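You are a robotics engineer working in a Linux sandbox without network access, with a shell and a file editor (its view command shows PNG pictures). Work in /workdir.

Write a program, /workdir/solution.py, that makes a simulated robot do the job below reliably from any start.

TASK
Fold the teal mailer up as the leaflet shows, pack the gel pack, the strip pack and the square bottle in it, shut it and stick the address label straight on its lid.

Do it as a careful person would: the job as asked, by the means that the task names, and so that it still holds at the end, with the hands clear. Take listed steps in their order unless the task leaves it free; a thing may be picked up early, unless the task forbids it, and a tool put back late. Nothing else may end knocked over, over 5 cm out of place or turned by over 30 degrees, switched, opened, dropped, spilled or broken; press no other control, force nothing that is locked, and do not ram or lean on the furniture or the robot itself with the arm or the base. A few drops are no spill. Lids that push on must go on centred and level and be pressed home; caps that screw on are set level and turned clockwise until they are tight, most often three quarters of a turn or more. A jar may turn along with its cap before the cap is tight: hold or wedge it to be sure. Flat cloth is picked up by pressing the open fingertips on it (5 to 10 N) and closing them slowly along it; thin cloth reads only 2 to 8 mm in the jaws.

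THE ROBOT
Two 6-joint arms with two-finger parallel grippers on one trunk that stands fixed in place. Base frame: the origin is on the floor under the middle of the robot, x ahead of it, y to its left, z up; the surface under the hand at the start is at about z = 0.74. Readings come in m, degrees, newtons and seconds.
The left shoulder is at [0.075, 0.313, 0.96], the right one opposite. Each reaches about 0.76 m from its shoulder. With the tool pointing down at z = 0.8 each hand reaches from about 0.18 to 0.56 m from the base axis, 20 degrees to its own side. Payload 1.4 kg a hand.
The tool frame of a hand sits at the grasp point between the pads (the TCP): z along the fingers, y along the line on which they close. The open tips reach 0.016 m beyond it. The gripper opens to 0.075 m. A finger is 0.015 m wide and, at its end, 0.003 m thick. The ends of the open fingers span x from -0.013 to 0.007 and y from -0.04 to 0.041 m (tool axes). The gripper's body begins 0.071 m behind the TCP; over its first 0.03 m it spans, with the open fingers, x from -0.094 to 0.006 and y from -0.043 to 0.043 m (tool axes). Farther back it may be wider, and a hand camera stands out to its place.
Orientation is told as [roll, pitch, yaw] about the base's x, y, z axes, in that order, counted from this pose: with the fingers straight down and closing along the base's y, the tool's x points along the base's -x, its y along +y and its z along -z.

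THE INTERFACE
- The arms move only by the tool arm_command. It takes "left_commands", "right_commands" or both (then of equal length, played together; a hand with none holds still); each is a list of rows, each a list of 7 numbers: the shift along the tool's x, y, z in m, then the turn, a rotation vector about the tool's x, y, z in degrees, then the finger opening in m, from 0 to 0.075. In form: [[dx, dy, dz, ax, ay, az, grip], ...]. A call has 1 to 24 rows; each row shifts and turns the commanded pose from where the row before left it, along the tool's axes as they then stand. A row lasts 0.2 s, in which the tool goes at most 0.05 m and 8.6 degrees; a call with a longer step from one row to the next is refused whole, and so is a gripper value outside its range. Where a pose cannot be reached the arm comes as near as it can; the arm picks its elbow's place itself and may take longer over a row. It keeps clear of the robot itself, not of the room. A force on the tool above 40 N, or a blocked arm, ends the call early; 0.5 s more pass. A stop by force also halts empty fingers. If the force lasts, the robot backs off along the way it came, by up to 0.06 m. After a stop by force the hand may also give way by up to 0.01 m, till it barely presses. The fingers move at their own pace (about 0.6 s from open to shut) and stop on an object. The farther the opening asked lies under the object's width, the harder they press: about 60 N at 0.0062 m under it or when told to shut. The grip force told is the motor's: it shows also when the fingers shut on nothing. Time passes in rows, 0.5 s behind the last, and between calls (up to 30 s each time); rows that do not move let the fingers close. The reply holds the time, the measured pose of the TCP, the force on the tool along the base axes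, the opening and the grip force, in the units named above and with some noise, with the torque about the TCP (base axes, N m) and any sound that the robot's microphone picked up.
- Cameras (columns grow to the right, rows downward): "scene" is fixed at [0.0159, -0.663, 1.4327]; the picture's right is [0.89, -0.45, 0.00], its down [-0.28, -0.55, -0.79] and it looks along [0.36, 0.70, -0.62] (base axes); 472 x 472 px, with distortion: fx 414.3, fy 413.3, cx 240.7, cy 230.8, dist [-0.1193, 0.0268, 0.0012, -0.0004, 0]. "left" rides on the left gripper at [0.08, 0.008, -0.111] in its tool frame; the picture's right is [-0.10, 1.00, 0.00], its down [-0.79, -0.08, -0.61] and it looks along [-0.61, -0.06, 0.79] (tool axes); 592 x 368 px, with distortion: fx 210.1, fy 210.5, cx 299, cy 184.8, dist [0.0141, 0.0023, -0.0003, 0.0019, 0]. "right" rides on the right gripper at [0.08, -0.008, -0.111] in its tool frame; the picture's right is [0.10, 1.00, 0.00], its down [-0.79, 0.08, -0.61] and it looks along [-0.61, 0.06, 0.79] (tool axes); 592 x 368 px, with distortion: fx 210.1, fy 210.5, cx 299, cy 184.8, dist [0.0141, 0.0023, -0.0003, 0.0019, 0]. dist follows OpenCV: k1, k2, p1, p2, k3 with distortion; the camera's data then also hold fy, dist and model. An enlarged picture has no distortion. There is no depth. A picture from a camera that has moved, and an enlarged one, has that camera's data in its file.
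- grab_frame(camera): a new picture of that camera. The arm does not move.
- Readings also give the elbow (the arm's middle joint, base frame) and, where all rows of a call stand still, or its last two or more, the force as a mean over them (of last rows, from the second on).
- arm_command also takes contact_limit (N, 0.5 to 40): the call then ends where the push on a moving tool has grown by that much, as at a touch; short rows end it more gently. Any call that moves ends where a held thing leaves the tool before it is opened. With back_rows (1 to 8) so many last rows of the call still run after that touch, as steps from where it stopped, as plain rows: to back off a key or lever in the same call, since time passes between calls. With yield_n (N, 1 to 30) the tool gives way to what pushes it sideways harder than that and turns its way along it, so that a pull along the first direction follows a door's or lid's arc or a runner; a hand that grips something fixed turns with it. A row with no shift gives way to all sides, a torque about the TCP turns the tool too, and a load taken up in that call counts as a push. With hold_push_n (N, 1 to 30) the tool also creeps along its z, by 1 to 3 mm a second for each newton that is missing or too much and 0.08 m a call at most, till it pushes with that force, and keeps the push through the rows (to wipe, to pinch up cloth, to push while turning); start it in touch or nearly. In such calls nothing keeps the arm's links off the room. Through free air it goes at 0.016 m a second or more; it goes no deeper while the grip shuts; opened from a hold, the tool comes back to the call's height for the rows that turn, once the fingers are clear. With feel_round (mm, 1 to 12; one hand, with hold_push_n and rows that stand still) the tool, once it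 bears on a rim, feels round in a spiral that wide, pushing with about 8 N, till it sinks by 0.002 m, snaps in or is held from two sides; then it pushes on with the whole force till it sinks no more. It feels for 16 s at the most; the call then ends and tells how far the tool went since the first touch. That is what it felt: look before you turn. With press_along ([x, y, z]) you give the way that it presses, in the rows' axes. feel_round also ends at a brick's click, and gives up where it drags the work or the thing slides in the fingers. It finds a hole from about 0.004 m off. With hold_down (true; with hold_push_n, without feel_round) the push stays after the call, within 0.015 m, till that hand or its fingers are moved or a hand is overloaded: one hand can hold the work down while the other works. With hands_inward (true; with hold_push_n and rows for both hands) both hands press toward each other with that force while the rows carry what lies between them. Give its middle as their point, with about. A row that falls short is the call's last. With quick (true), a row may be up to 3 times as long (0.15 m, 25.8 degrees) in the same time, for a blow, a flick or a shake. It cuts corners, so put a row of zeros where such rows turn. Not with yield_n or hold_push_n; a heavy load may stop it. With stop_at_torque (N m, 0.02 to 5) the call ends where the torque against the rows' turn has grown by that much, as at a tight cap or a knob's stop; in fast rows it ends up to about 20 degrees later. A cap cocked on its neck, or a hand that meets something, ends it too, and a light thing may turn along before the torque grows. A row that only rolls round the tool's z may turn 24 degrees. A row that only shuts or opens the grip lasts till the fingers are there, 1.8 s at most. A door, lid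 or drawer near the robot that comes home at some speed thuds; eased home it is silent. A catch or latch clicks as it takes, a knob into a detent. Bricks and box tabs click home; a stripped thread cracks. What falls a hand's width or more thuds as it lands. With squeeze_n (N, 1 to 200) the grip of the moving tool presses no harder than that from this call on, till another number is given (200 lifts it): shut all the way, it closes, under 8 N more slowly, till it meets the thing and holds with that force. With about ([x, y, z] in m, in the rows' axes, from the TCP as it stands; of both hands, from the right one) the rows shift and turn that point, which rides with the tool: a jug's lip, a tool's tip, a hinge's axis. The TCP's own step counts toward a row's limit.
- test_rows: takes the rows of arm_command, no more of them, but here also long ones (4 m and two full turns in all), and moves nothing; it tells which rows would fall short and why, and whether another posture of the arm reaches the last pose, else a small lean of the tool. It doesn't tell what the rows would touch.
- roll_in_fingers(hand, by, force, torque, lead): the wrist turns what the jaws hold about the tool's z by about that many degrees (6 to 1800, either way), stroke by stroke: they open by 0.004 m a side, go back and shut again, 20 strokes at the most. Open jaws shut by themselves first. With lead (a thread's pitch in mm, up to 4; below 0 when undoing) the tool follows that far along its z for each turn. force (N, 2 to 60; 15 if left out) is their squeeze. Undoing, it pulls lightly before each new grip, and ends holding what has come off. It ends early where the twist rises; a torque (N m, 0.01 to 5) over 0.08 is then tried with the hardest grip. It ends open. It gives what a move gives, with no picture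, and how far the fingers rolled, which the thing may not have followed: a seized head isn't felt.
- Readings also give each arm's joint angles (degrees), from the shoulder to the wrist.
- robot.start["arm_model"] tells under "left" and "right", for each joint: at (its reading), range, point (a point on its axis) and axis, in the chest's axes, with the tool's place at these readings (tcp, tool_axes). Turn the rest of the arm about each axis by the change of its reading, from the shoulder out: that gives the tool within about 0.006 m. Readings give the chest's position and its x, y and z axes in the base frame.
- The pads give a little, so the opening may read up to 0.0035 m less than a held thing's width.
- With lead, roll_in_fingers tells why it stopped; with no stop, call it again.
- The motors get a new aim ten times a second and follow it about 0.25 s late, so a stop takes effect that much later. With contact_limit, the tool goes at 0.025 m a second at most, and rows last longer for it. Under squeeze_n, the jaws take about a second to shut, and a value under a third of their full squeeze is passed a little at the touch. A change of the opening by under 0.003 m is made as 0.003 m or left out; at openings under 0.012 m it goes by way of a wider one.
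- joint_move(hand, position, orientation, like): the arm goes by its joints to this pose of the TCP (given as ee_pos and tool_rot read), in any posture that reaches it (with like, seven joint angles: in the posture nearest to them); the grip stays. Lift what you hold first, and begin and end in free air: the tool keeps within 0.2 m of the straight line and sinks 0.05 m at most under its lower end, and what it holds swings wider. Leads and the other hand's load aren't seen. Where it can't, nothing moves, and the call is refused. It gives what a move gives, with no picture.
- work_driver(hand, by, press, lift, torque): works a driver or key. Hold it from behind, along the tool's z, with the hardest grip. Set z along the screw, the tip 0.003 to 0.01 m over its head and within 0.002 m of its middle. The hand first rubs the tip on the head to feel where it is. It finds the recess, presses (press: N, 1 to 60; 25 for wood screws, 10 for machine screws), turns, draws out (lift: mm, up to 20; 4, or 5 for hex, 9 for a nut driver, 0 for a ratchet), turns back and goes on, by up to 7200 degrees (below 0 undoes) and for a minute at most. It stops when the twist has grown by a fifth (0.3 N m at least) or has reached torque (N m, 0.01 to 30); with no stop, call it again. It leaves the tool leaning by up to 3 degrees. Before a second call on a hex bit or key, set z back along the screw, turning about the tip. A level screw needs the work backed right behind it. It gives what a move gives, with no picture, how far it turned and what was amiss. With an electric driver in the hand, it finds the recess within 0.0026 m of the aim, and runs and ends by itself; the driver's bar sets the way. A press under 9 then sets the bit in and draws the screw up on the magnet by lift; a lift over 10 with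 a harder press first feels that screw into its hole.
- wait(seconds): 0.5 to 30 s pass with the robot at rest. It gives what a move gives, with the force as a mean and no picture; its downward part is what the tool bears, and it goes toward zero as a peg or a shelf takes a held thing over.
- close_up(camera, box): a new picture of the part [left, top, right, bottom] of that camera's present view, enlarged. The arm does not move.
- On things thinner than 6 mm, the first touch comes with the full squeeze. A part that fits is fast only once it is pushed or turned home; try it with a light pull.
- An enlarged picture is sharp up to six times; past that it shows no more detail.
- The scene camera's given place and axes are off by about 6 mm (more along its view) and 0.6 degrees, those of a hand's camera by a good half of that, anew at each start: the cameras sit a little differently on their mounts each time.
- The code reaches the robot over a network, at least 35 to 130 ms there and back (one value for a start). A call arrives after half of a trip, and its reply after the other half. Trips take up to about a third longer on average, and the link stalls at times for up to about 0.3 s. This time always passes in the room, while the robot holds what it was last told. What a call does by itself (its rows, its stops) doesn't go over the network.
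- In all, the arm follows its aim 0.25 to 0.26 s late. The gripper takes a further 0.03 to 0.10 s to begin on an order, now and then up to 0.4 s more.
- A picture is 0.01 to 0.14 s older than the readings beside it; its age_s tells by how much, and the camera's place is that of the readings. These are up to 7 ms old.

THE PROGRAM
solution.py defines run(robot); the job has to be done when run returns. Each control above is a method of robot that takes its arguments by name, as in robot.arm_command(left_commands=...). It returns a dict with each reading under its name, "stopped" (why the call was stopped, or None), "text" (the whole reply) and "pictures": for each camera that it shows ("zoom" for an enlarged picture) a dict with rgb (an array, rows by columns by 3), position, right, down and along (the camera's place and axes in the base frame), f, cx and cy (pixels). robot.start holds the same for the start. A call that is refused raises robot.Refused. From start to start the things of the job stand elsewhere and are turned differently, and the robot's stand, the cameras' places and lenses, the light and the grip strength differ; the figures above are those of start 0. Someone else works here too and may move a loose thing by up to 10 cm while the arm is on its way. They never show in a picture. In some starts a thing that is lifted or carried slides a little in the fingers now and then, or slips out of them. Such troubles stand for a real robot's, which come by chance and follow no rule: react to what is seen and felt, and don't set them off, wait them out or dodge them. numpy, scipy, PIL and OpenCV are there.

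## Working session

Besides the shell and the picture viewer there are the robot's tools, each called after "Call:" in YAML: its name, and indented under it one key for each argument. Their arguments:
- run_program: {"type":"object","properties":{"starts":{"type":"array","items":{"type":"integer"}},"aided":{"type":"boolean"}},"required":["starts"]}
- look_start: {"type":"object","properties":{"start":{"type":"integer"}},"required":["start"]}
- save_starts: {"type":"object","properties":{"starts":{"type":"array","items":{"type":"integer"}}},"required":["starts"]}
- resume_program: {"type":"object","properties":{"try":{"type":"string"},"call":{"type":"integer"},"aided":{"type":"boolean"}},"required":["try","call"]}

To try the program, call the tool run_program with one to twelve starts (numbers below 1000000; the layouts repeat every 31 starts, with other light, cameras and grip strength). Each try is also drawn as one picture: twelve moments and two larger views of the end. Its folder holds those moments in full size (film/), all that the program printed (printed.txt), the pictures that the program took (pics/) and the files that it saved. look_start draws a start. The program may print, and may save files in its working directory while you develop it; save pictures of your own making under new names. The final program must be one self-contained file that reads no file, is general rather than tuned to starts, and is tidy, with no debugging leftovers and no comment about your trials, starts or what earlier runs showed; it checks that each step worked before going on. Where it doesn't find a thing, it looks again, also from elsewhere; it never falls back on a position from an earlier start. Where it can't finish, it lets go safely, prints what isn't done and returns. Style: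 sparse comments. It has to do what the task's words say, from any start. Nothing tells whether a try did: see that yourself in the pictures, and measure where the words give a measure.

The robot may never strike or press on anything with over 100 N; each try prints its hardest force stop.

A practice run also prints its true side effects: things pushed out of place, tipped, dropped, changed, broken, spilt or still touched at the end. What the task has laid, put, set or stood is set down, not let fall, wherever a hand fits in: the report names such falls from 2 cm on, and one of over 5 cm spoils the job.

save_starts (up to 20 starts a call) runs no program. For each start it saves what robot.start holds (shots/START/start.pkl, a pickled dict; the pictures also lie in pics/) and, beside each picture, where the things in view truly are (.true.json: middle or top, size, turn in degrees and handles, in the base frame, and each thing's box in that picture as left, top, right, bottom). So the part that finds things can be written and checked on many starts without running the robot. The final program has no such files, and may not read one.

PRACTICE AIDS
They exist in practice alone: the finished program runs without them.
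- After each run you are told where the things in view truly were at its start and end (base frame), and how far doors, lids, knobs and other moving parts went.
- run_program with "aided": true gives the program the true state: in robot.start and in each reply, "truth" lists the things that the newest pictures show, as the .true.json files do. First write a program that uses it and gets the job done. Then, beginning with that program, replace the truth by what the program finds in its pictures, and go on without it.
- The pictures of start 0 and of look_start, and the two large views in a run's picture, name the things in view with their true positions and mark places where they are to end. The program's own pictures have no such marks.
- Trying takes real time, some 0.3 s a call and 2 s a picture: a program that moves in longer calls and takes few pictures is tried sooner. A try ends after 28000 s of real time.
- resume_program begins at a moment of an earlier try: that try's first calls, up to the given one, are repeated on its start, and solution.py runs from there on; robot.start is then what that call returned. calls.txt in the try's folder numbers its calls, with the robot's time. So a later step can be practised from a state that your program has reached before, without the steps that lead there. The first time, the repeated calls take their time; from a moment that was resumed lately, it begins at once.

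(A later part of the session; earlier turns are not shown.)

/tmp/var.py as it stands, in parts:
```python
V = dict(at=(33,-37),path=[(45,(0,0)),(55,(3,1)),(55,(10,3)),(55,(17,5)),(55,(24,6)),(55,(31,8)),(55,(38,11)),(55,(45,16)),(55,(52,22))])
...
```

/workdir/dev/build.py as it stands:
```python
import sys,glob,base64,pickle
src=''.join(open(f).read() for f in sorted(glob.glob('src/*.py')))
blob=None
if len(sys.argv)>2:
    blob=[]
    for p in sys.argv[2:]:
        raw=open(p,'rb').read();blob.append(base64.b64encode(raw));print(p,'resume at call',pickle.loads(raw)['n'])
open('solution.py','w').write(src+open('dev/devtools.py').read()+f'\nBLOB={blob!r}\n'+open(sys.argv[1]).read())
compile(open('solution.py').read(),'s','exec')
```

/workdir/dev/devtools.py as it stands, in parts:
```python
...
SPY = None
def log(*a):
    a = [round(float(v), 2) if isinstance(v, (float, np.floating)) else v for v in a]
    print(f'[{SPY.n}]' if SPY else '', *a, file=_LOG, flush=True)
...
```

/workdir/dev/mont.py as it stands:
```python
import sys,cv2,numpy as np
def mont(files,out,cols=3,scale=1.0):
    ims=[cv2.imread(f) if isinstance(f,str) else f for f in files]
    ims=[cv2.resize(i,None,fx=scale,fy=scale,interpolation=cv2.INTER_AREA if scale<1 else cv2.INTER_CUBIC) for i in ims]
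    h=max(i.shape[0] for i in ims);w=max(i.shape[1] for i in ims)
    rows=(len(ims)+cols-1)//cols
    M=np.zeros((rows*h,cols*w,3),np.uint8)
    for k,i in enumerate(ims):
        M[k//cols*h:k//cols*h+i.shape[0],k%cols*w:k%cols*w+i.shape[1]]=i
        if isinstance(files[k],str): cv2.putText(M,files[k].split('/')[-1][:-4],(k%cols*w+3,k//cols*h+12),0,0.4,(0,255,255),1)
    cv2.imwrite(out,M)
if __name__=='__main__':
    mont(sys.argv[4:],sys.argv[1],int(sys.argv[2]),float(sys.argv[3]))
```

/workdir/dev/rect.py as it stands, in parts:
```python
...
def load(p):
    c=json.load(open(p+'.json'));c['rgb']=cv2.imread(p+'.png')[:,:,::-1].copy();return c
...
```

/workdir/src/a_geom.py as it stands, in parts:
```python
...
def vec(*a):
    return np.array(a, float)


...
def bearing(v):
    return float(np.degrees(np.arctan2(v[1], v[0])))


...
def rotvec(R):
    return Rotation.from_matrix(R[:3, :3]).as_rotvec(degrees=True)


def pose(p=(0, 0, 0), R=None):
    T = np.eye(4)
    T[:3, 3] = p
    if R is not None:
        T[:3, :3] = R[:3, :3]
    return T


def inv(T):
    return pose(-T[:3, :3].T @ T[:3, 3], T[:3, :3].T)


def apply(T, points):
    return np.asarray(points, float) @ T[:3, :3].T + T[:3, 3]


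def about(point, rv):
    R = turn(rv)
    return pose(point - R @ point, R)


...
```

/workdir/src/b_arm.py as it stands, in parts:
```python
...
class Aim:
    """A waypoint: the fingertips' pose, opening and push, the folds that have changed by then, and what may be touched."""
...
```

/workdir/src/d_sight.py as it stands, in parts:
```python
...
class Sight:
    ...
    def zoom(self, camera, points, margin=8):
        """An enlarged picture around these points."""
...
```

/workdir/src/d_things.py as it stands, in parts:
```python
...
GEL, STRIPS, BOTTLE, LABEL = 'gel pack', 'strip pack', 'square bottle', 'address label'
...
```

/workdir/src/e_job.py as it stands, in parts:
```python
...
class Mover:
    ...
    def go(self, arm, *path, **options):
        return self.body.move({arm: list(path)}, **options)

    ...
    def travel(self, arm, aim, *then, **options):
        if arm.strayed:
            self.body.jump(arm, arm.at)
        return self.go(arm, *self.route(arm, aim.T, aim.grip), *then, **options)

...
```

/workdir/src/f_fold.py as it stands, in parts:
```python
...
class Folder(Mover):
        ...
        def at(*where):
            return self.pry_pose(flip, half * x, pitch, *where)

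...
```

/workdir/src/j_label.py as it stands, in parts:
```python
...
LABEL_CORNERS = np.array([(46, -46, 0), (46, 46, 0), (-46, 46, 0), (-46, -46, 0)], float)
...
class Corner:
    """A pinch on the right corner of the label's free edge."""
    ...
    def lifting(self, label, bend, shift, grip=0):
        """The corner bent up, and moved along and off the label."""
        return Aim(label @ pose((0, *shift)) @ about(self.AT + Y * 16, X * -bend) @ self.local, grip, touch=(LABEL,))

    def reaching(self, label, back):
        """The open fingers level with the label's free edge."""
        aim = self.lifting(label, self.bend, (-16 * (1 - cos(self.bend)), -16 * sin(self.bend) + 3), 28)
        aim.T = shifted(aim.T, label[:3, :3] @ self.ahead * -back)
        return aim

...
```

```bash
cd /workdir; cat src/b_arm.py; cat exp/e68.py; cat dev/var.sh; cat exp/e67.py
```

```text
# ---------------------------------------------------------------- arms

WRIST = vec(-44.0, 0, -166.3)
TIP = vec(0, 0, 16.0)
UPPER, FORE, FORE_RISE, DROP = 264.0, np.hypot(245, 60), bearing((245, 60)), 74.0
LOW = vec(-140, -88, 20, -88, -88, -118)
HIGH = vec(140, 118, 175, 88, 88, 118)
STIFFNESS = vec(80, 80, 80, 10, 11, 10) * np.radians(1000)
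FRICTION = vec(0.24, 0.54, 0.45, 0.31, 0.37, 0.33)
SIDE = {'left': 1, 'right': -1}


def forward(side, q):
    """Pose of the fingertips for joint angles q."""
    pitch, rise = q[1] + q[2] + q[3] - 180, 90 + FORE_RISE - q[1] - q[2]
    r = 20 + UPPER * sin(q[1]) + FORE * cos(rise) - DROP * sin(pitch)
    z = 960 + UPPER * cos(q[1]) + FORE * sin(rise) - DROP * cos(pitch)
    R = turn(Z * q[0]) @ turn(Y * pitch) @ turn(X * q[4]) @ turn(Z * q[5]) @ DOWN
    return pose(vec(60 + r * cos(q[0]), 300 * side + r * sin(q[0]), z) + R @ (TIP - WRIST), R)


def inverse(side, T):
    """Joint angles for a fingertip pose, and the room left to the nearest limit."""
    w = apply(T, WRIST - TIP) - (60, 300 * side, 960)
    swing = bearing(w)
    R = turn(-Z * swing) @ T[:3, :3] @ DOWN
    pitch = bearing((R[2, 2], R[0, 2]))
    lean = -np.degrees(np.arcsin(np.clip(R[1, 2], -1, 1)))
    r, z = np.hypot(w[0], w[1]) - 20 + DROP * sin(pitch), w[2] + DROP * cos(pitch)
    d = np.hypot(r, z)
    up = bearing((r, z)) + np.degrees(np.arccos(min(1, (UPPER ** 2 + d * d - FORE ** 2) / (2 * UPPER * d))))
    rise = bearing((r - UPPER * cos(up), z - UPPER * sin(up)))
    q = vec(swing, 90 - up, FORE_RISE + up - rise, pitch + 90 - FORE_RISE + rise, lean, bearing((R[1, 1], R[1, 0])))
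    return q, min((q - LOW).min(), (HIGH - q).min()) + min(0, UPPER + FORE - d)


def levers(side, q):
    """The torque on each joint for a unit push of the fingertips along x, y and z."""
    return np.array([forward(side, q + d)[:3, 3] - forward(side, q)[:3, 3] for d in np.eye(6) / 100]) * np.degrees(100)


def axes(side, q):
    return np.array([rotvec(forward(side, q + d) @ inv(forward(side, q))) for d in np.eye(6) / 100]) * 100


def bent(side, T, push):
    """The pose to command so that the fingertips push like this at T."""
    q = inverse(side, T)[0]
    return forward(side, q + levers(side, q) @ push / STIFFNESS)


class Aim:
    """A waypoint: the fingertips' pose, opening and push, the folds that have changed by then, and what may be touched."""

    def __init__(self, T, grip=None, push=(0, 0, 0), folds=None, touch=(), twist=(0, 0, 0)):
        self.T, self.grip, self.folds, self.touch, self.holds_on = T, grip, folds or {}, touch, False
        self.push, self.twist = np.array(push, float), np.array(twist, float)


class Arm:
    """One arm. Its poses are those of the point between the fingertips."""

    def __init__(self, name, reading):
        self.name, self.side = name, SIDE[name]
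        self.bias, self.slack, self.strayed = np.zeros(6), np.zeros(6), False
        self.note(reading)
        self.grip = min(75.0, self.width)
        self.restart(self.read)

    def note(self, reading):
        R = Rotation.from_euler('xyz', reading[self.name + '_tool_rot'], degrees=True).as_matrix() @ DOWN
        self.read = pose(np.array(reading[self.name + '_ee_pos']) * 1000, R) @ pose(TIP)
        self.width = reading[self.name + '_grip_width'] * 1000

    def restart(self, T):
        self.sent, self.wanted, self.push, self.twist = T, T, np.zeros(3), np.zeros(3)

    def to_true(self, T, bias=None):
        q = inverse(self.side, T)[0]
        return forward(self.side, q + (self.bias if bias is None else bias)) @ inv(forward(self.side, q)) @ T

    def to_read(self, T):
        return self.to_true(T, -self.bias)

    def room(self, T):
        return inverse(self.side, self.to_read(T))[1]

    @property
    def at(self):
        return self.to_true(self.read)

    @property
    def goal(self):
        return self.to_true(self.wanted)

    @property
    def lag(self):
        return np.linalg.norm((self.wanted - self.read)[:3, 3])

    @property
    def force(self):
        """The push of the fingertips, from how far the soft joints have given."""
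        q = inverse(self.side, self.read)[0]
        given = inverse(self.side, self.sent)[0] - q
        A = levers(self.side, q) / (STIFFNESS * FRICTION)[:, None]
        return np.linalg.lstsq(A, given / FRICTION, rcond=None)[0]

    def stiffness(self, along):
        return 1 / (np.square(levers(self.side, inverse(self.side, self.read)[0]) @ along) / STIFFNESS).sum() / np.radians(1)

    def push_for(self, shift):
        """How much more push it takes to make up for this shift of the fingertips."""
        J = levers(self.side, inverse(self.side, self.read)[0])
        return np.linalg.solve(J.T @ (J / STIFFNESS[:, None]) * np.radians(1), shift)

    def commands(self, stations):
        """Poses to command so that the joints, with their give and friction, pass through these stations."""
        last, out = inverse(self.side, self.read)[0], []
        for T, grip, (push, twist) in stations:
            q, room = inverse(self.side, T)
            if room < -12:
                raise Failure(f'the {self.name} arm cannot reach far enough')
            self.slack, last = np.clip(self.slack + (q - last) / 0.25, -1, 1), q
            give = levers(self.side, q) @ push / STIFFNESS if push.any() else 0
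            give = give + (axes(self.side, q) @ twist / STIFFNESS if twist.any() else 0)
            out.append((forward(self.side, np.clip(q + FRICTION * self.slack + give, LOW, HIGH)), grip))
        return out


def row(A, B, grip):
    step = pose(TIP) @ inv(A) @ B @ pose(-TIP)
    return [*map(float, step[:3, 3] / 1000), *map(float, rotvec(step)), float(np.clip(grip, 0, 75)) / 1000]


def rows_needed(A, B, speed, spin):
    step = row(A, B, 0)
    return max(np.linalg.norm(step[:3]) * 5000 / speed, np.linalg.norm(step[3:6]) * 5 / spin)


class Body:
    """Sends fingertip paths of one or both arms to the robot."""

    def __init__(self, robot):
        self.robot = robot
        self.left, self.right = Arm('left', robot.start), Arm('right', robot.start)
        self.clicks = 0

    def note(self, reply):
        for arm in (self.left, self.right):
            arm.note(reply)
            if reply['stopped']:
                arm.restart(arm.read)
                arm.strayed = True
        return self.hear(reply)

    def hear(self, reply):
        self.clicks += str(reply.get('heard')).count('click')
        return reply

    def move(self, paths, speed=150, spin=32, rest=0, again=2, **options):
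        """Plays lists of poses or aims (arm -> list) in step. Where card springs out of the fingers, it goes on."""
        stations = {arm: [(arm.wanted, arm.grip, np.array([arm.push, arm.twist]))] for arm in paths}
        count, leg_of_station, leg_of_row = max(map(len, paths.values())), [], []
        for k in range(count):
            legs, n = {}, 1
            for arm, path in paths.items():
                A, g, f = stations[arm][-1]
                aim = path[min(k, len(path) - 1)]
                aim = aim if isinstance(aim, Aim) else Aim(aim)
                B = arm.to_read(aim.T)
                n = max(n, rows_needed(A, B, speed, spin), np.linalg.norm(aim.push - f[0]) / 3)
                legs[arm] = A, B, g, g if aim.grip is None else aim.grip, f, np.array([aim.push, aim.twist])
            n = int(np.ceil(n - 1e-6))
            leg_of_station += [k] * n
            for arm, (A, B, g, h, f, e) in legs.items():
                stations[arm] += [(blend(A, B, t), g + (h - g) * t, f + (e - f) * t) for t in np.arange(1, n + 1) / n]
        tracks = {arm: [(arm.sent, arm.grip)] + arm.commands(s[1:] + s[-1:] * rest) for arm, s in stations.items()}
        rows, due = {arm: [] for arm in paths}, {arm: [] for arm in paths}
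        for i, k in enumerate(leg_of_station + [count - 1] * rest):
            n = int(max(rows_needed(t[i][0], t[i + 1][0], 240, 42) for t in tracks.values())) + 1
            leg_of_row += [k] * n
            for arm, t in tracks.items():
                steps = [blend(t[i][0], t[i + 1][0], j / n) for j in range(n + 1)]
                rows[arm] += [row(A, B, t[i + 1][1]) for A, B in zip(steps, steps[1:])]
                due[arm] += [stations[arm][:i + 2][-1][0]] * n
        for arm in paths:
            arm.sent, (arm.wanted, arm.grip, (arm.push, arm.twist)) = tracks[arm][-1][0], stations[arm][-1]
        holders = {other: [Aim(other.goal, other.grip, other.push)] for other in (self.left, self.right)
                   if other not in paths and other.push.any()}
        for i in range(0, len(leg_of_row), 24):
            part = {arm.name + '_commands': r[i:i + 24] for arm, r in rows.items()}
            reply = self.note(self.robot.arm_command(**part, **options))
            if reply['stopped']:
                if holders:
                    self.move(holders, again=0)
                slipped = re.findall(r'row (\d+).*left the tool', reply['stopped'])
                if slipped and again:
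                    done = min(i + int(slipped[0]), len(leg_of_row)) - 1
                    for arm in paths:
                        arm.grip = rows[arm][done][6] * 1000
                    remaining = {arm: path[min(leg_of_row[done], len(path) - 1):] for arm, path in paths.items()}
                    return self.move(remaining, speed, spin, rest, again - 1, **options)
                break
            for arm in paths:
                short = arm.name + ' hand out of reach' in reply['text']
                arm.strayed |= short
                if short and np.linalg.norm((due[arm][:i + 24][-1] - arm.read)[:3, 3]) > 30:
                    arm.restart(arm.read)
                    raise Failure(f'the {arm.name} hand cannot reach far enough')
        return reply

    def jump(self, arm, T):
        """A move by the joints, which also renews the commanded pose."""
        goal = arm.to_read(T)
        angles = Rotation.from_matrix(goal[:3, :3] @ DOWN).as_euler('xyz', degrees=True)
        try:
            reply = self.robot.joint_move(hand=arm.name, position=(apply(goal, -TIP) / 1000).tolist(),
                                          orientation=angles.tolist())
        except self.robot.Refused:
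            return False
        arm.restart(goal)
        arm.strayed = False
        return not self.note(reply)['stopped']


def ft(n):
    t = SPY.truth.get(n); return f"{(np.array(t['centre']) * 1000).round()} {t['yaw']} t{t['tilt']}" + ('' if n in SPY.fresh else ' old') if t else '?'
def experiment(job):
    self = job
    arm, label = self.right, self.places[LABEL]
    Corner.AT = vec(*V['at'], 0)
    corner = Corner(V.get('flip', 1), V.get('slant', 5), V.get('bend', 32))
    self.travel(arm, corner.reaching(label, 45), rest=2)
    def tell(tag):
        shot = self.sight.zoom('right', apply(label, LABEL_CORNERS * 1.1), 10); cv2.imwrite(f's{SPY.n:03d}_{tag}.jpg', np.ascontiguousarray(shot.rgb[..., ::-1]).astype('u1'))
        B = inv(label); z = B[:3, :3] @ arm.at[:3, 2]
        log('P', tag, apply(B, arm.at[:3, 3]), 'bend', round(bearing((z[1], -z[2]))), 'F', B[:3, :3] @ arm.force, 'L', ft(LABEL), 'Fd', ft('label feeder'))
        return SPY.truth[LABEL]['tilt'] > 12
    self.go(arm, corner.reaching(label, 0), speed=60, rest=2); tell('reached')
    self.go(arm, corner.lifting(label, corner.bend, (0, -3)), rest=3); tell('shut')
    r = -15.3 - V['at'][1]
    for k, (bend, shift) in enumerate(V['path']):
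        T = label @ pose((0, *shift)) @ about(vec(0, -15.3, 0), X * -bend) @ corner.local
        self.go(arm, Aim(T, 0), speed=V.get('speed', 25), spin=20, rest=1)
        if tell(f'p{k}'): break
#!/bin/bash
# var.sh exp state "V dict": shows the last run's P lines, then builds the next variant
cd /workdir; d=$(ls -d runs/* | sort | tail -1); echo $d; grep " P \|Error\|Failure\|!" $d/log.txt | sed -E 's/ +/ /g' | cut -c1-170
[ -n "$3" ] && { (echo "V = $3"; cat $1) > /tmp/var.py; python3 dev/build.py /tmp/var.py $2; echo "NEXT $3"; }
def ft(n):
    t = SPY.truth.get(n); return f"{(np.array(t['centre']) * 1000).round()} {t['yaw']} t{t['tilt']}" + ('' if n in SPY.fresh else ' old') if t else '?'
def experiment(job):
    self = job
    if not BLOB:
        job.survey(); job.spot_label()
        for n in SLOTS: job.things.pop(n, None)
        save(job, 'spotted')
    arm, label = self.right, self.places[LABEL]
    def labelling(flip, slant, bend):
        corner = Corner(flip, slant, bend)
        return [{arm: aim} for aim in (corner.reaching(label, 45), corner.reaching(label, 0), corner.tugging(label, 20), corner.leaving(label)[-1])]
    corner = Corner(*self.plan(labelling, (5, 32), (32, 12), SIGNS[1] if START % 31 != 25 else ((-1,),), strict=False))
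    log('P before', ft(LABEL), ft('label feeder'))
    self.pull_label(corner, label)
    self.sight.shoot('scene'); log('P after', ft(LABEL), ft('label feeder'))
```

```bash
cd /workdir; cat > exp/e69.py <<'EOF'
def ft(n):
    t = SPY.truth.get(n); return f"{(np.array(t['centre']) * 1000).round()} {t['yaw']} t{t['tilt']}" + ('' if n in SPY.fresh else ' old') if t else '?'
def experiment(job):
    self = job
    arm, label = self.right, self.places[LABEL]
    Corner.AT = vec(*V['at'], 0)
    corner = Corner(V.get('flip', 1), V.get('slant', 5), V.get('bend', 32))
    self.travel(arm, corner.reaching(label, 45), rest=2)
    def tell(tag):
        shot = self.sight.zoom('right', apply(label, LABEL_CORNERS * 1.1), 10); cv2.imwrite(f's{SPY.n:03d}_{tag}.jpg', np.ascontiguousarray(shot.rgb[..., ::-1]).astype('u1'))
        B = inv(label); z = B[:3, :3] @ arm.at[:3, 2]
        log('P', tag, apply(B, arm.at[:3, 3]), 'b', round(bearing((z[1], -z[2]))), 'r', (B[:3, :3] @ rotvec(arm.goal @ inv(arm.at))).round(), 'F', B[:3, :3] @ arm.force, 'L', ft(LABEL), 'Fd', ft('label feeder'))
        return SPY.truth[LABEL]['tilt'] > 12
    self.go(arm, corner.reaching(label, 0), speed=60, rest=2)
    self.go(arm, corner.lifting(label, corner.bend, (0, -3)), rest=3); tell('shut')
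    for k, legs in enumerate(V['path']):
        aims = []
        for bend, twist, shift, force in legs:
            T = label @ pose(shift) @ about(Corner.AT + Y * 16, X * -bend) @ about(Corner.AT, Z * twist) @ corner.local
            aims.append(Aim(T, 0, label[:3, :3] @ vec(*force)))
        self.go(arm, *aims, speed=V.get('speed', 25), spin=20, rest=1)
        if tell(f'p{k}'): break
EOF
sed -i 's/cut -c1-170/cut -c1-180/' dev/var.sh
python3 - <<'EOF'
import json,glob
d=json.load(open(glob.glob('/workdir/shots/15/pics/*scene*.true.json')[0]))
for t in (d if isinstance(d,list) else d.get('things',d)):
    if 'label' in str(t)[:60]: print(t)
EOF
dev/var.sh exp/e69.py runs/110_start170/state_spotted.pkl "dict(at=(33,-31),path=[[(55,0,(0,0,0),(0,0,5))],[(55,10,(0,0,0),(0,0,5))],[(55,20,(0,0,0),(0,0,5))],[(55,0,(0,0,0),(0,0,5))],[(55,-10,(0,0,0),(0,0,5))],[(55,-20,(0,0,0),(0,0,5))]])" | tail -12
```

```text
{'name': 'address label', 'centre': [0.517, -0.391, 0.815], 'size': [0.092, 0.092, 0.0], 'yaw': -56.0, 'tilt': 0, 'foot_top_z': [0.814, 0.816], 'box': [324, 303, 367, 334]}
{'name': 'label feeder', 'centre': [0.548, -0.37, 0.777], 'size': [0.12, 0.118, 0.075], 'yaw': -56.0, 'tilt': 0, 'foot_top_z': [0.74, 0.815], 'box': [321, 293, 377, 349]}
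[6] P shut [ 29.3 -33.5 8.2] bend 31 F [ 0. 0.2 -1.1] L [ 517. -390. 823.] -55.0 t0 Fd [ 548. -370. 777.] -55.0 t0
[8] P p0 [ 28.5 -30.6 13.9] bend 45 F [ 0.2 -0.3 0.1] L [ 517. -389. 826.] -55.0 t0 Fd [ 548. -370. 777.] -55.0 t0
[10] P p1 [ 28. -27.5 16.5] bend 56 F [0.3 0.7 0.3] L [ 517. -388. 828.] -55.0 t0 Fd [ 548. -370. 777.] -55.0 t0
[12] P p2 [ 27.5 -26.1 16.8] bend 57 F [ 0.4 2.6 -0. ] L [ 517. -388. 828.] -55.0 t0 Fd [ 548. -370. 777.] -55.0 t0
[14] P p3 [ 27.3 -25.3 17.3] bend 58 F [ 0.6 4.3 -0. ] L [ 517. -387. 828.] -55.0 t0 Fd [ 548. -370. 777.] -55.0 t0
[16] P p4 [ 26.9 -24.2 17.3] bend 59 F [ 0.5 5.6 -0.3] L [ 517. -387. 828.] -55.0 t0 Fd [ 548. -370. 777.] -55.0 t0
[18] P p5 [ 26.8 -23.5 17.6] bend 60 F [ 0.3 6.9 -0.6] L [ 517. -387. 828.] -55.0 t0 Fd [ 548. -370. 777.] -55.0 t0
[20] P p6 [ 26.8 -22.5 18. ] bend 61 F [ 0.4 8.4 -0.7] L [ 517. -387. 828.] -55.0 t0 Fd [ 548. -370. 777.] -55.0 t0
[22] P p7 [ 26.5 -21.8 18.4] bend 62 F [ 0.1 9. -0.3] L [ 517. -387. 829.] -55.0 t0 Fd [ 548. -370. 777.] -55.0 t0
[24] P p8 [ 26.4 -20.6 19. ] bend 64 F [0.2 9.8 1.7] L [ 517. -386. 829.] -55.0 t0 Fd [ 548. -370. 777.] -55.0 t0
runs/110_start170/state_spotted.pkl resume at call 32
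NEXT dict(at=(33,-31),path=[[(55,0,(0,0,0),(0,0,5))],[(55,10,(0,0,0),(0,0,5))],[(55,20,(0,0,0),(0,0,5))],[(55,0,(0,0,0),(0,0,5))],[(55,-10,(0,0,0),(0,0,5))],[(55,-20,(0,0,0),(0,0,5))]])
```

Call:
resume_program:
  try: "110_start170"
  call: 32
  aided: true

```text
start 170: the program ran to its end; ended at 59 s after 9 calls; force stops 0; side effects: wj label is still touched; picture: runs/116_start170/film.png
truly, at the start (base frame, m): teal mailer middle [0.474, 0.003, 0.741], turned -87.0 degrees; gel pack middle [0.664, 0.285, 0.748], turned 114.0 degrees; teal mailer inside top [0.478, 0.003, 0.743], turned -87.0 degrees; strip pack middle [0.473, 0.314, 0.748], turned -19.0 degrees; square bottle middle [0.421, 0.43, 0.755], turned -115.0 degrees; address label middle [0.517, -0.391, 0.815], turned -56.0 degrees; teal mailer front wall middle [0.392, 0.0, 0.741], turned to 0.0 degrees (shut 90.0, open 0.0); teal mailer right front ear middle [0.398, -0.119, 0.741], turned to -0.0 degrees (shut 90.0, open 0.0); teal mailer left front ear middle [0.388, 0.118, 0.741], turned to -0.0 degrees (shut 90.0, open 0.0); teal mailer right outer wall middle [0.48, -0.124, 0.741], turned to -0.0 degrees (shut 90.0, open 0.0); teal mailer right wall top middle [0.481, -0.156, 0.741], turned to 0.0 degrees (shut 90.0, open 0.0); teal mailer right inner wall middle [0.483, -0.188, 0.741], turned to 0.0 degrees (shut 90.0, open 0.0); teal mailer left outer wall middle [0.469, 0.131, 0.741], turned to -0.0 degrees (shut 90.0, open 0.0); teal mailer left wall top middle [0.467, 0.163, 0.741], turned to 0.0 degrees (shut 90.0, open 0.0); teal mailer back wall middle [0.557, 0.007, 0.741], turned to -0.0 degrees (shut 90.0, open 0.0); teal mailer right back ear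 middle [0.561, -0.112, 0.741], turned to 0.0 degrees (shut 90.0, open 0.0)
truly, at the end (base frame, m): teal mailer middle [0.474, 0.003, 0.741], turned -87.0 degrees; gel pack middle [0.664, 0.285, 0.748], turned 114.0 degrees; teal mailer inside top [0.478, 0.003, 0.743], turned -87.0 degrees; strip pack middle [0.473, 0.314, 0.748], turned -19.0 degrees; square bottle middle [0.421, 0.43, 0.755], turned -115.0 degrees; address label middle [0.517, -0.389, 0.828], turned -54.0 degrees; label feeder middle [0.548, -0.372, 0.777], turned -54.0 degrees; teal mailer right inner wall middle [0.483, -0.188, 0.741], turned to 0.0 degrees (shut 90.0, open 0.0); teal mailer left front ear middle [0.388, 0.118, 0.741], turned to -0.0 degrees (shut 90.0, open 0.0); teal mailer left inner wall middle [0.466, 0.195, 0.741], turned to 0.0 degrees (shut 90.0, open 0.0); teal mailer right wall top middle [0.481, -0.156, 0.741], turned to 0.0 degrees (shut 90.0, open 0.0); teal mailer left wall top middle [0.467, 0.163, 0.741], turned to 0.0 degrees (shut 90.0, open 0.0); teal mailer left outer wall middle [0.469, 0.131, 0.741], turned to -0.0 degrees (shut 90.0, open 0.0); teal mailer right outer wall middle [0.48, -0.124, 0.741], turned to -0.0 degrees (shut 90.0, open 0.0); teal mailer right back ear middle [0.561, -0.112, 0.741], turned to 0.0 degrees (shut 90.0, open 0.0); teal mailer right front ear middle [0.398, -0.119, 0.741], turned to -0.0 degrees (shut 90.0, open 0.0)
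truly, parts that move: teal mailer front wall turns from 90 (shut) to 0 (open) degrees: 0 at the start, 0 to 0 on the way, 0 at the end; teal mailer right front ear turns from 90 (shut) to 0 (open) degrees: -0 at the start, -0 to -0 on the way, -0 at the end; teal mailer left front ear turns from 90 (shut) to 0 (open) degrees: -0 at the start, -0 to -0 on the way, -0 at the end; teal mailer right outer wall turns from 90 (shut) to 0 (open) degrees: -0 at the start, -0 to -0 on the way, -0 at the end; teal mailer right wall top turns from 90 (shut) to 0 (open) degrees: 0 at the start, 0 to 0 on the way, 0 at the end; teal mailer right inner wall turns from 90 (shut) to 0 (open) degrees: 0 at the start, 0 to 0 on the way, 0 at the end; teal mailer left outer wall turns from 90 (shut) to 0 (open) degrees: -0 at the start, -0 to -0 on the way, -0 at the end; teal mailer left wall top turns from 90 (shut) to 0 (open) degrees: 0 at the start, 0 to 0 on the way, 0 at the end
EXC
```

```bash
cd /workdir; dev/var.sh
```

```text
runs/116_start170
[5] P shut [ 29.5 -28.8 5.5] b 32 r [-0. -0. -1.] F [ 0.2 1. -1.1] L [ 517. -390. 823.] -56.0 t0 Fd [ 548. -370. 777.] -56.0 t0
[7] P p0 [ 28.4 -24.1 12.8] b 56 r [ 1. -1. -1.] F [0.7 0.6 4.8] L [ 517. -388. 828.] -56.0 t0 Fd [ 548. -370. 777.] -56.0 t0
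[9] P p1 [ 28.5 -27. 14.4] b 57 r [ 2. -0. -0.] F [1.4 0.2 7.8] L [ 517. -389. 828.] -54.0 t0 Fd [ 548. -372. 777.] -54.0 t0
 raise Failure(f'the {self.name} arm cannot reach far enough')
<run_path>.Failure: the right arm cannot reach far enough
```

```bash
cd /workdir; python3 - <<'EOF'
p='exp/e69.py'; s=open(p).read()
s=s.replace("        self.go(arm, *aims, speed=V.get('speed', 25), spin=20, rest=1)\n","        try: self.go(arm, *aims, speed=V.get('speed', 25), spin=20, rest=1)\n        except Failure as f: log('P', k, f); continue\n")
open(p,'w').write(s)
EOF
dev/var.sh exp/e69.py runs/110_start170/state_spotted.pkl "dict(at=(33,-31),path=[[(55,0,(0,0,0),(0,0,5))],[(55,-10,(0,0,0),(0,0,5))],[(55,-20,(0,0,0),(0,0,5))],[(55,-30,(0,0,0),(0,0,5))],[(55,0,(0,0,0),(0,0,2))],[(55,0,(0,0,0),(-5,0,5))],[(55,0,(0,0,0),(-10,0,6))],[(55,0,(0,0,0),(0,0,2))],[(55,0,(0,0,0),(5,0,5))],[(55,0,(0,0,0),(10,0,6))]])" | tail -1
```

```text
NEXT dict(at=(33,-31),path=[[(55,0,(0,0,0),(0,0,5))],[(55,-10,(0,0,0),(0,0,5))],[(55,-20,(0,0,0),(0,0,5))],[(55,-30,(0,0,0),(0,0,5))],[(55,0,(0,0,0),(0,0,2))],[(55,0,(0,0,0),(-5,0,5))],[(55,0,(0,0,0),(-10,0,6))],[(55,0,(0,0,0),(0,0,2))],[(55,0,(0,0,0),(5,0,5))],[(55,0,(0,0,0),(10,0,6))]])
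```

Call:
resume_program:
  try: "110_start170"
  call: 32
  aided: true

```text
start 170: the program ran to its end; ended at 65 s after 15 calls; force stops 0; side effects: wj label is still touched; picture: runs/117_start170/film.png
truly, at the start (base frame, m): teal mailer middle [0.474, 0.003, 0.741], turned -87.0 degrees; gel pack middle [0.664, 0.285, 0.748], turned 114.0 degrees; teal mailer inside top [0.478, 0.003, 0.743], turned -87.0 degrees; strip pack middle [0.473, 0.314, 0.748], turned -19.0 degrees; square bottle middle [0.421, 0.43, 0.755], turned -115.0 degrees; address label middle [0.517, -0.391, 0.815], turned -56.0 degrees; teal mailer front wall middle [0.392, 0.0, 0.741], turned to 0.0 degrees (shut 90.0, open 0.0); teal mailer right front ear middle [0.398, -0.119, 0.741], turned to -0.0 degrees (shut 90.0, open 0.0); teal mailer left front ear middle [0.388, 0.118, 0.741], turned to -0.0 degrees (shut 90.0, open 0.0); teal mailer right outer wall middle [0.48, -0.124, 0.741], turned to -0.0 degrees (shut 90.0, open 0.0); teal mailer right wall top middle [0.481, -0.156, 0.741], turned to 0.0 degrees (shut 90.0, open 0.0); teal mailer right inner wall middle [0.483, -0.188, 0.741], turned to 0.0 degrees (shut 90.0, open 0.0); teal mailer left outer wall middle [0.469, 0.131, 0.741], turned to -0.0 degrees (shut 90.0, open 0.0); teal mailer left wall top middle [0.467, 0.163, 0.741], turned to 0.0 degrees (shut 90.0, open 0.0); teal mailer back wall middle [0.557, 0.007, 0.741], turned to -0.0 degrees (shut 90.0, open 0.0); teal mailer right back ear middle [0.561, -0.112, 0.741], turned to 0.0 degrees (shut 90.0, open 0.0)
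truly, at the end (base frame, m): teal mailer middle [0.474, 0.003, 0.741], turned -87.0 degrees; gel pack middle [0.664, 0.285, 0.748], turned 114.0 degrees; teal mailer inside top [0.478, 0.003, 0.743], turned -87.0 degrees; strip pack middle [0.473, 0.314, 0.748], turned -19.0 degrees; square bottle middle [0.421, 0.43, 0.755], turned -115.0 degrees; address label middle [0.516, -0.388, 0.834], turned -55.0 degrees; label feeder middle [0.548, -0.37, 0.777], turned -56.0 degrees; teal mailer right inner wall middle [0.483, -0.188, 0.741], turned to 0.0 degrees (shut 90.0, open 0.0); teal mailer left front ear middle [0.388, 0.118, 0.741], turned to -0.0 degrees (shut 90.0, open 0.0); teal mailer left inner wall middle [0.466, 0.195, 0.741], turned to 0.0 degrees (shut 90.0, open 0.0); teal mailer right wall top middle [0.481, -0.156, 0.741], turned to 0.0 degrees (shut 90.0, open 0.0); teal mailer left wall top middle [0.467, 0.163, 0.741], turned to 0.0 degrees (shut 90.0, open 0.0); teal mailer left outer wall middle [0.469, 0.131, 0.741], turned to -0.0 degrees (shut 90.0, open 0.0); teal mailer right outer wall middle [0.48, -0.124, 0.741], turned to -0.0 degrees (shut 90.0, open 0.0); teal mailer right back ear middle [0.561, -0.112, 0.741], turned to 0.0 degrees (shut 90.0, open 0.0); teal mailer right front ear middle [0.398, -0.119, 0.741], turned to -0.0 degrees (shut 90.0, open 0.0)
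truly, parts that move: teal mailer front wall turns from 90 (shut) to 0 (open) degrees: 0 at the start, 0 to 0 on the way, 0 at the end; teal mailer right front ear turns from 90 (shut) to 0 (open) degrees: -0 at the start, -0 to -0 on the way, -0 at the end; teal mailer left front ear turns from 90 (shut) to 0 (open) degrees: -0 at the start, -0 to -0 on the way, -0 at the end; teal mailer right outer wall turns from 90 (shut) to 0 (open) degrees: -0 at the start, -0 to -0 on the way, -0 at the end; teal mailer right wall top turns from 90 (shut) to 0 (open) degrees: 0 at the start, 0 to 0 on the way, 0 at the end; teal mailer right inner wall turns from 90 (shut) to 0 (open) degrees: 0 at the start, 0 to 0 on the way, 0 at the end; teal mailer left outer wall turns from 90 (shut) to 0 (open) degrees: -0 at the start, -0 to -0 on the way, -0 at the end; teal mailer left wall top turns from 90 (shut) to 0 (open) degrees: 0 at the start, 0 to 0 on the way, 0 at the end
```

```bash
cd /workdir; dev/var.sh
```

```text
runs/117_start170
[5] P shut [ 29.7 -28.7 5.7] b 32 r [-0. -0. -1.] F [ 0. 0.8 -1. ] L [ 517. -390. 823.] -56.0 t0 Fd [ 548. -370. 777.] -56.0 t0
[7] P p0 [ 29. -24.4 12.9] b 55 r [ 0. -0. -1.] F [0.4 0.6 4.6] L [ 517. -388. 828.] -56.0 t0 Fd [ 548. -370. 777.] -56.0 t0
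[9] P p1 [ 27.6 -24.4 16.3] b 55 r [-0. 2. -4.] F [1.3 1.8 4. ] L [ 518. -386. 830.] -56.0 t1 Fd [ 548. -370. 777.] -56.0 t0
[11] P p2 [ 27.8 -22.8 21.8] b 53 r [-0. 2. -5.] F [2.1 3. 1.1] L [ 517. -385. 833.] -57.0 t11 Fd [ 548. -370. 777.] -56.0 t0
[13] P p3 [ 29.4 -22.3 21.4] b 53 r [ 1. 3. -5.] F [2.5 3.4 0.9] L [ 517. -385. 833.] -57.0 t8 Fd [ 548. -370. 777.] -56.0 t0
[15] P p4 [ 32. -24.3 20.3] b 56 r [ 2. -3. 5.] F [ 0.3 -0.4 2. ] L [ 516. -388. 834.] -55.0 t27 Fd [ 548. -370. 777.] -56.0 t0
```

```bash
cd /workdir; rm -f pics/m.png; python3 dev/mont.py pics/m.png 3 0.6 runs/117_start170/s0*.jpg
```

```text
(no output)
```

View /workdir/pics/m.png

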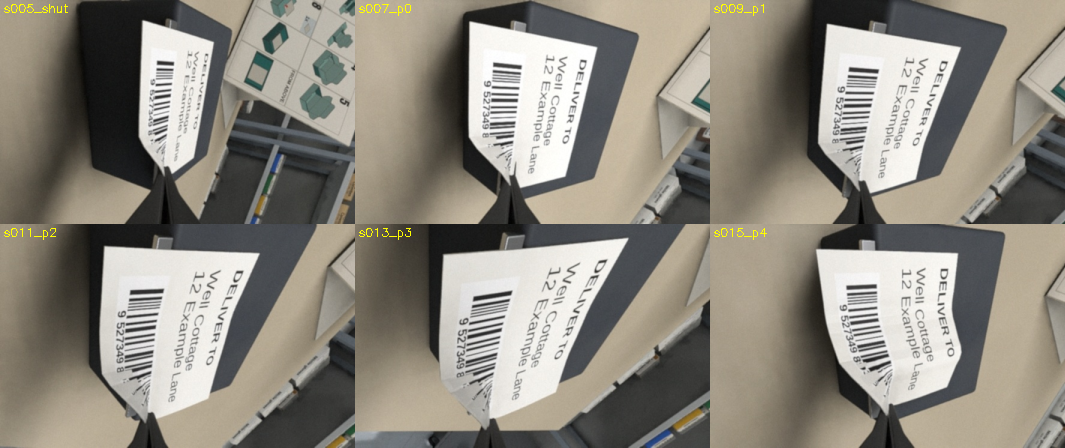

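```bash
cd /workdir; sed -i 's/        if tell(f.p{k}.): break/        tell(f"p{k}")/' exp/e69.py; cat > /tmp/P.txt <<'EOF'
path=[[(55,-6,(0,0,0),(0,0,3)),(55,-15,(0,2,4),(0,0,4))],[(55,-15,(0,6,14),(0,0,2))],[(55,-10,(0,10,25),(0,0,0))],[(55,-5,(0,18,38),(0,0,0))],[(55,0,(0,25,50),(0,0,0))],[(52,0,(0,28,68),(0,0,0))],[(48,0,(0,30,85),(0,0,0))],[(40,0,(0,25,120),(0,0,0))]]
EOF
dev/var.sh exp/e69.py runs/110_start25/state_spotted.pkl "dict(at=(33,-31),flip=-1,$(cat /tmp/P.txt))" | tail -1 | cut -c1-50
```

```text
NEXT dict(at=(33,-31),flip=-1,path=[[(55,-6,(0,0,0
```

Call:
resume_program:
  try: "110_start25"
  call: 32
  aided: true

```text
start 25: the program ran to its end; ended at 74 s after 22 calls; force stops 0; side effects: wj label is still touched; picture: runs/118_start25/film.png
truly, at the start (base frame, m): teal mailer middle [0.461, -0.19, 0.741], turned -86.0 degrees; gel pack middle [0.649, 0.195, 0.748], turned 21.0 degrees; teal mailer inside top [0.465, -0.189, 0.743], turned -86.0 degrees; strip pack middle [0.532, 0.152, 0.748], turned -115.0 degrees; square bottle middle [0.396, 0.109, 0.755], turned -140.0 degrees; address label middle [0.613, -0.503, 0.815], turned -80.0 degrees; teal mailer front wall middle [0.379, -0.196, 0.741], turned to 0.0 degrees (shut 90.0, open 0.0); teal mailer right front ear middle [0.389, -0.314, 0.741], turned to -0.0 degrees (shut 90.0, open 0.0); teal mailer left front ear middle [0.371, -0.077, 0.741], turned to -0.0 degrees (shut 90.0, open 0.0); teal mailer right outer wall middle [0.471, -0.317, 0.741], turned to -0.0 degrees (shut 90.0, open 0.0); teal mailer left outer wall middle [0.452, -0.063, 0.741], turned to -0.0 degrees (shut 90.0, open 0.0); teal mailer right wall top middle [0.473, -0.349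, 0.741], turned to 0.0 degrees (shut 90.0, open 0.0); teal mailer back wall middle [0.544, -0.184, 0.741], turned to -0.0 degrees (shut 90.0, open 0.0); teal mailer left wall top middle [0.449, -0.03, 0.741], turned to 0.0 degrees (shut 90.0, open 0.0); teal mailer right inner wall middle [0.475, -0.381, 0.741], turned to 0.0 degrees (shut 90.0, open 0.0); teal mailer right back ear middle [0.551, -0.302, 0.741], turned to 0.0 degrees (shut 90.0, open 0.0)
truly, at the end (base frame, m): teal mailer middle [0.461, -0.19, 0.741], turned -86.0 degrees; gel pack middle [0.649, 0.195, 0.748], turned 21.0 degrees; teal mailer inside top [0.465, -0.189, 0.743], turned -86.0 degrees; strip pack middle [0.532, 0.152, 0.748], turned -115.0 degrees; square bottle middle [0.396, 0.109, 0.755], turned -140.0 degrees; address label middle [0.626, -0.5, 0.917], turned -74.0 degrees; label feeder middle [0.649, -0.496, 0.777], turned -80.0 degrees; teal mailer right inner wall middle [0.475, -0.381, 0.741], turned to 0.0 degrees (shut 90.0, open 0.0); teal mailer right wall top middle [0.473, -0.349, 0.741], turned to 0.0 degrees (shut 90.0, open 0.0); teal mailer right back ear middle [0.551, -0.302, 0.741], turned to 0.0 degrees (shut 90.0, open 0.0); teal mailer right lid wing middle [0.634, -0.285, 0.741], turned to 0.0 degrees (shut 90.0, open 0.0); teal mailer right outer wall middle [0.471, -0.317, 0.741], turned to -0.0 degrees (shut 90.0, open 0.0); teal mailer right front ear middle [0.389, -0.314, 0.741], turned to -0.0 degrees (shut 90.0, open 0.0); teal mailer left inner wall middle [0.447, 0.001, 0.741], turned to 0.0 degrees (shut 90.0, open 0.0); manifold lid middle [0.393, 0.624, 0.765], turned -90.0 degrees; teal mailer left wall top middle [0.449, -0.03, 0.741],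 turned to 0.0 degrees (shut 90.0, open 0.0)
truly, parts that move: teal mailer front wall turns from 90 (shut) to 0 (open) degrees: 0 at the start, 0 to 0 on the way, 0 at the end; teal mailer right front ear turns from 90 (shut) to 0 (open) degrees: -0 at the start, -0 to -0 on the way, -0 at the end; teal mailer left front ear turns from 90 (shut) to 0 (open) degrees: -0 at the start, -0 to -0 on the way, -0 at the end; teal mailer right outer wall turns from 90 (shut) to 0 (open) degrees: -0 at the start, -0 to -0 on the way, -0 at the end; teal mailer left outer wall turns from 90 (shut) to 0 (open) degrees: -0 at the start, -0 to -0 on the way, -0 at the end; teal mailer right wall top turns from 90 (shut) to 0 (open) degrees: 0 at the start, 0 to 0 on the way, 0 at the end; teal mailer back wall turns from 90 (shut) to 0 (open) degrees: -0 at the start, -0 to -0 on the way, -0 at the end; teal mailer left wall top turns from 90 (shut) to 0 (open) degrees: 0 at the start, 0 to 0 on the way, 0 at the end
```

```bash
cd /workdir; dev/var.sh exp/e69.py runs/110_start20/state_spotted.pkl "dict(at=(33,-31),$(cat /tmp/P.txt))" | cut -c1-170
```

```text
runs/118_start25
[6] P shut [ 32.5 -26.4 8.8] b 32 r [-0. 0. -1.] F [ 1.1 2.3 -2.1] L [ 613. -503. 823.] -80.0 t0 Fd [ 649. -497. 777.] -80.0 t0
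[8] P p0 [38.9 -9.4 34.4] b 52 r [-3. 2. -1.] F [-0.7 -1.5 3.7] L [ 633. -514. 838.] -88.0 t17 Fd [ 649. -496. 777.] -80.0 t0
[10] P p1 [39.8 -7.8 41. ] b 52 r [-3. 2. -0.] F [-2.3 -3.2 3.8] L [ 635. -515. 841.] -90.0 t23 Fd [ 649. -496. 777.] -80.0 t0
[12] P p2 [ 34.4 -13.7 40.1] b 55 r [-0. 0. 0.] F [ 0.2 0.7 -1. ] L [ 626. -504. 841.] -85.0 t26 Fd [ 649. -496. 777.] -80.0 t0
[14] P p3 [33.6 -5.3 53.8] b 55 r [-0. -0. 1.] F [-0.4 -0.2 -0.1] L [ 630. -501. 847.] -82.0 t41 Fd [ 649. -496. 777.] -80.0 t0
[16] P p4 [33.5 0.5 63.7] b 55 r [-0. -1. 2.] F [-0.6 -0.6 0.5] L [ 630. -499. 854.] -77.0 t57 Fd [ 649. -496. 777.] -80.0 t0
[18] P p5 [32. 1.4 72.8] b 53 r [ 1. -2. 2.] F [-0.5 -1.1 2.5] L [ 627. -498. 862.] -77.0 t61 Fd [ 649. -496. 777.] -80.0 t0
[20] P p6 [32.6 3. 90.9] b 48 r [ 0. -1. 1.] F [-0.8 -1.8 2.4] L [ 630. -499. 880.] -75.0 t58 Fd [ 649. -496. 777.] -80.0 t0
[22] P p7 [ 32.5 -3. 125.8] b 41 r [ 1. -0. 0.] F [-0.3 -0.9 2. ] L [ 626. -500. 917.] -74.0 t52 Fd [ 649. -496. 777.] -80.0 t0
runs/110_start20/state_spotted.pkl resume at call 32
NEXT dict(at=(33,-31),path=[[(55,-6,(0,0,0),(0,0,3)),(55,-15,(0,2,4),(0,0,4))],[(55,-15,(0,6,14),(0,0,2))],[(55,-10,(0,10,25),(0,0,0))],[(55,-5,(0,18,38),(0,0,0))],[(55,0
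```

Call:
resume_program:
  try: "110_start20"
  call: 32
  aided: true

```text
start 20: the program ran to its end; ended at 72 s after 22 calls; force stops 0; side effects: wj label is still touched; picture: runs/119_start20/film.png
truly, at the start (base frame, m): teal mailer middle [0.358, -0.155, 0.742], turned -56.0 degrees; gel pack middle [0.423, 0.174, 0.748], turned -161.0 degrees; teal mailer inside top [0.362, -0.153, 0.743], turned -56.0 degrees; strip pack middle [0.388, 0.281, 0.748], turned 96.0 degrees; square bottle middle [0.313, 0.133, 0.755], turned -64.0 degrees; address label middle [0.499, -0.391, 0.815], turned -114.0 degrees; teal mailer front wall middle [0.29, -0.202, 0.742], turned to -0.0 degrees (shut 90.0, open 0.0); teal mailer right front ear middle [0.358, -0.299, 0.742], turned to -0.0 degrees (shut 90.0, open 0.0); teal mailer right outer wall middle [0.43, -0.26, 0.742], turned to -0.0 degrees (shut 90.0, open 0.0); teal mailer back wall middle [0.427, -0.108, 0.742], turned to -0.0 degrees (shut 90.0, open 0.0); teal mailer right wall top middle [0.449, -0.287, 0.742], turned to -0.0 degrees (shut 90.0, open 0.0); teal mailer left front ear middle [0.224, -0.103, 0.742], turned to -0.0 degrees (shut 90.0, open 0.0); teal mailer right back ear middle [0.493, -0.207, 0.742], turned to -0.0 degrees (shut 90.0, open 0.0); teal mailer left outer wall middle [0.286, -0.05, 0.742], turned to -0.0 degrees (shut 90.0, open 0.0); teal mailer left inner wall middle [0.25, 0.003, 0.742], turned to -0.0 degrees (shut 90.0, open 0.0); teal mailer right inner wall middle [0.467, -0.313, 0.742], turned to -0.0 degrees (shut 90.0, open 0.0)
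truly, at the end (base frame, m): teal mailer middle [0.358, -0.155, 0.742], turned -56.0 degrees; gel pack middle [0.423, 0.174, 0.748], turned -161.0 degrees; teal mailer inside top [0.362, -0.153, 0.743], turned -56.0 degrees; strip pack middle [0.388, 0.281, 0.748], turned 96.0 degrees; square bottle middle [0.313, 0.133, 0.755], turned -64.0 degrees; address label middle [0.511, -0.398, 0.919], turned -107.0 degrees; label feeder middle [0.533, -0.406, 0.777], turned -114.0 degrees; teal mailer right inner wall middle [0.467, -0.313, 0.742], turned to -0.0 degrees (shut 90.0, open 0.0); teal mailer right wall top middle [0.449, -0.287, 0.742], turned to -0.0 degrees (shut 90.0, open 0.0); teal mailer right outer wall middle [0.43, -0.26, 0.742], turned to -0.0 degrees (shut 90.0, open 0.0); teal mailer right front ear middle [0.358, -0.299, 0.742], turned to -0.0 degrees (shut 90.0, open 0.0); teal mailer right back ear middle [0.493, -0.207, 0.742], turned to -0.0 degrees (shut 90.0, open 0.0); teal mailer right lid wing middle [0.556, -0.151, 0.742], turned to -0.0 degrees (shut 90.0, open 0.0); teal mailer front wall middle [0.29, -0.202, 0.742], turned to -0.0 degrees (shut 90.0, open 0.0); teal mailer left inner wall middle [0.25, 0.003, 0.742], turned to -0.0 degrees (shut 90.0, open 0.0); teal mailer left lid wing middle [0.434, 0.028, 0.742], turned to -0.0 degrees (shut 90.0, open 0.0)
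truly, parts that move: teal mailer front wall turns from 90 (shut) to 0 (open) degrees: -0 at the start, -0 to -0 on the way, -0 at the end; teal mailer right front ear turns from 90 (shut) to 0 (open) degrees: -0 at the start, -0 to -0 on the way, -0 at the end; teal mailer right outer wall turns from 90 (shut) to 0 (open) degrees: -0 at the start, -0 to -0 on the way, -0 at the end; teal mailer back wall turns from 90 (shut) to 0 (open) degrees: -0 at the start, -0 to -0 on the way, -0 at the end; teal mailer right wall top turns from 90 (shut) to 0 (open) degrees: -0 at the start, -0 to -0 on the way, -0 at the end; teal mailer left front ear turns from 90 (shut) to 0 (open) degrees: -0 at the start, -0 to -0 on the way, -0 at the end; teal mailer right back ear turns from 90 (shut) to 0 (open) degrees: -0 at the start, -0 to -0 on the way, -0 at the end; teal mailer left outer wall turns from 90 (shut) to 0 (open) degrees: -0 at the start, -0 to -0 on the way, -0 at the end
```

```bash
cd /workdir; dev/var.sh
```

```text
runs/119_start20
[6] P shut [ 32.1 -30. 8.2] b 32 r [-0. -0. -0.] F [-1.2 3.3 -2.9] L [ 501. -391. 823.] -114.0 t0 Fd [ 533. -406. 777.] -114.0 t0
[8] P p0 [ 29.7 -24.2 19.6] b 55 r [ 0. 1. -4.] F [0.9 0.6 3.8] L [ 506. -392. 832.] -116.0 t4 Fd [ 533. -406. 777.] -114.0 t0
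[10] P p1 [ 31.4 -24.1 23.7] b 56 r [ 2. 1. -3.] F [ 1. -0.1 3.9] L [ 506. -391. 834.] -116.0 t12 Fd [ 533. -406. 777.] -114.0 t0
[12] P p2 [ 32.2 -14.7 36.5] b 55 r [ 0. 0. -0.] F [ 0.7 -3.1 4.5] L [ 515. -396. 840.] -118.0 t23 Fd [ 533. -406. 777.] -114.0 t0
[14] P p3 [33.2 -5.7 51. ] b 55 r [-0. 0. 0.] F [ 0.7 -2.4 2.8] L [ 518. -397. 847.] -114.0 t39 Fd [ 533. -406. 777.] -114.0 t0
[16] P p4 [32.5 1. 62.6] b 55 r [0. 0. 0.] F [ 0.3 -1.1 1.4] L [ 514. -395. 853.] -108.0 t56 Fd [ 533. -406. 777.] -114.0 t0
[18] P p5 [31.8 3. 78.4] b 52 r [ 0. -0. -0.] F [ 0.8 -0.9 1.8] L [ 514. -395. 868.] -108.0 t61 Fd [ 533. -406. 777.] -114.0 t0
[20] P p6 [33.9 3.3 93.8] b 48 r [ 0. 0. -0.] F [ 0.8 -1. 1.4] L [ 514. -397. 884.] -107.0 t59 Fd [ 533. -406. 777.] -114.0 t0
[22] P p7 [ 33.7 -3. 126.9] b 40 r [0. 0. 0.] F [ 0.8 -1.9 2.1] L [ 511. -398. 919.] -107.0 t52 Fd [ 533. -406. 777.] -114.0 t0
```

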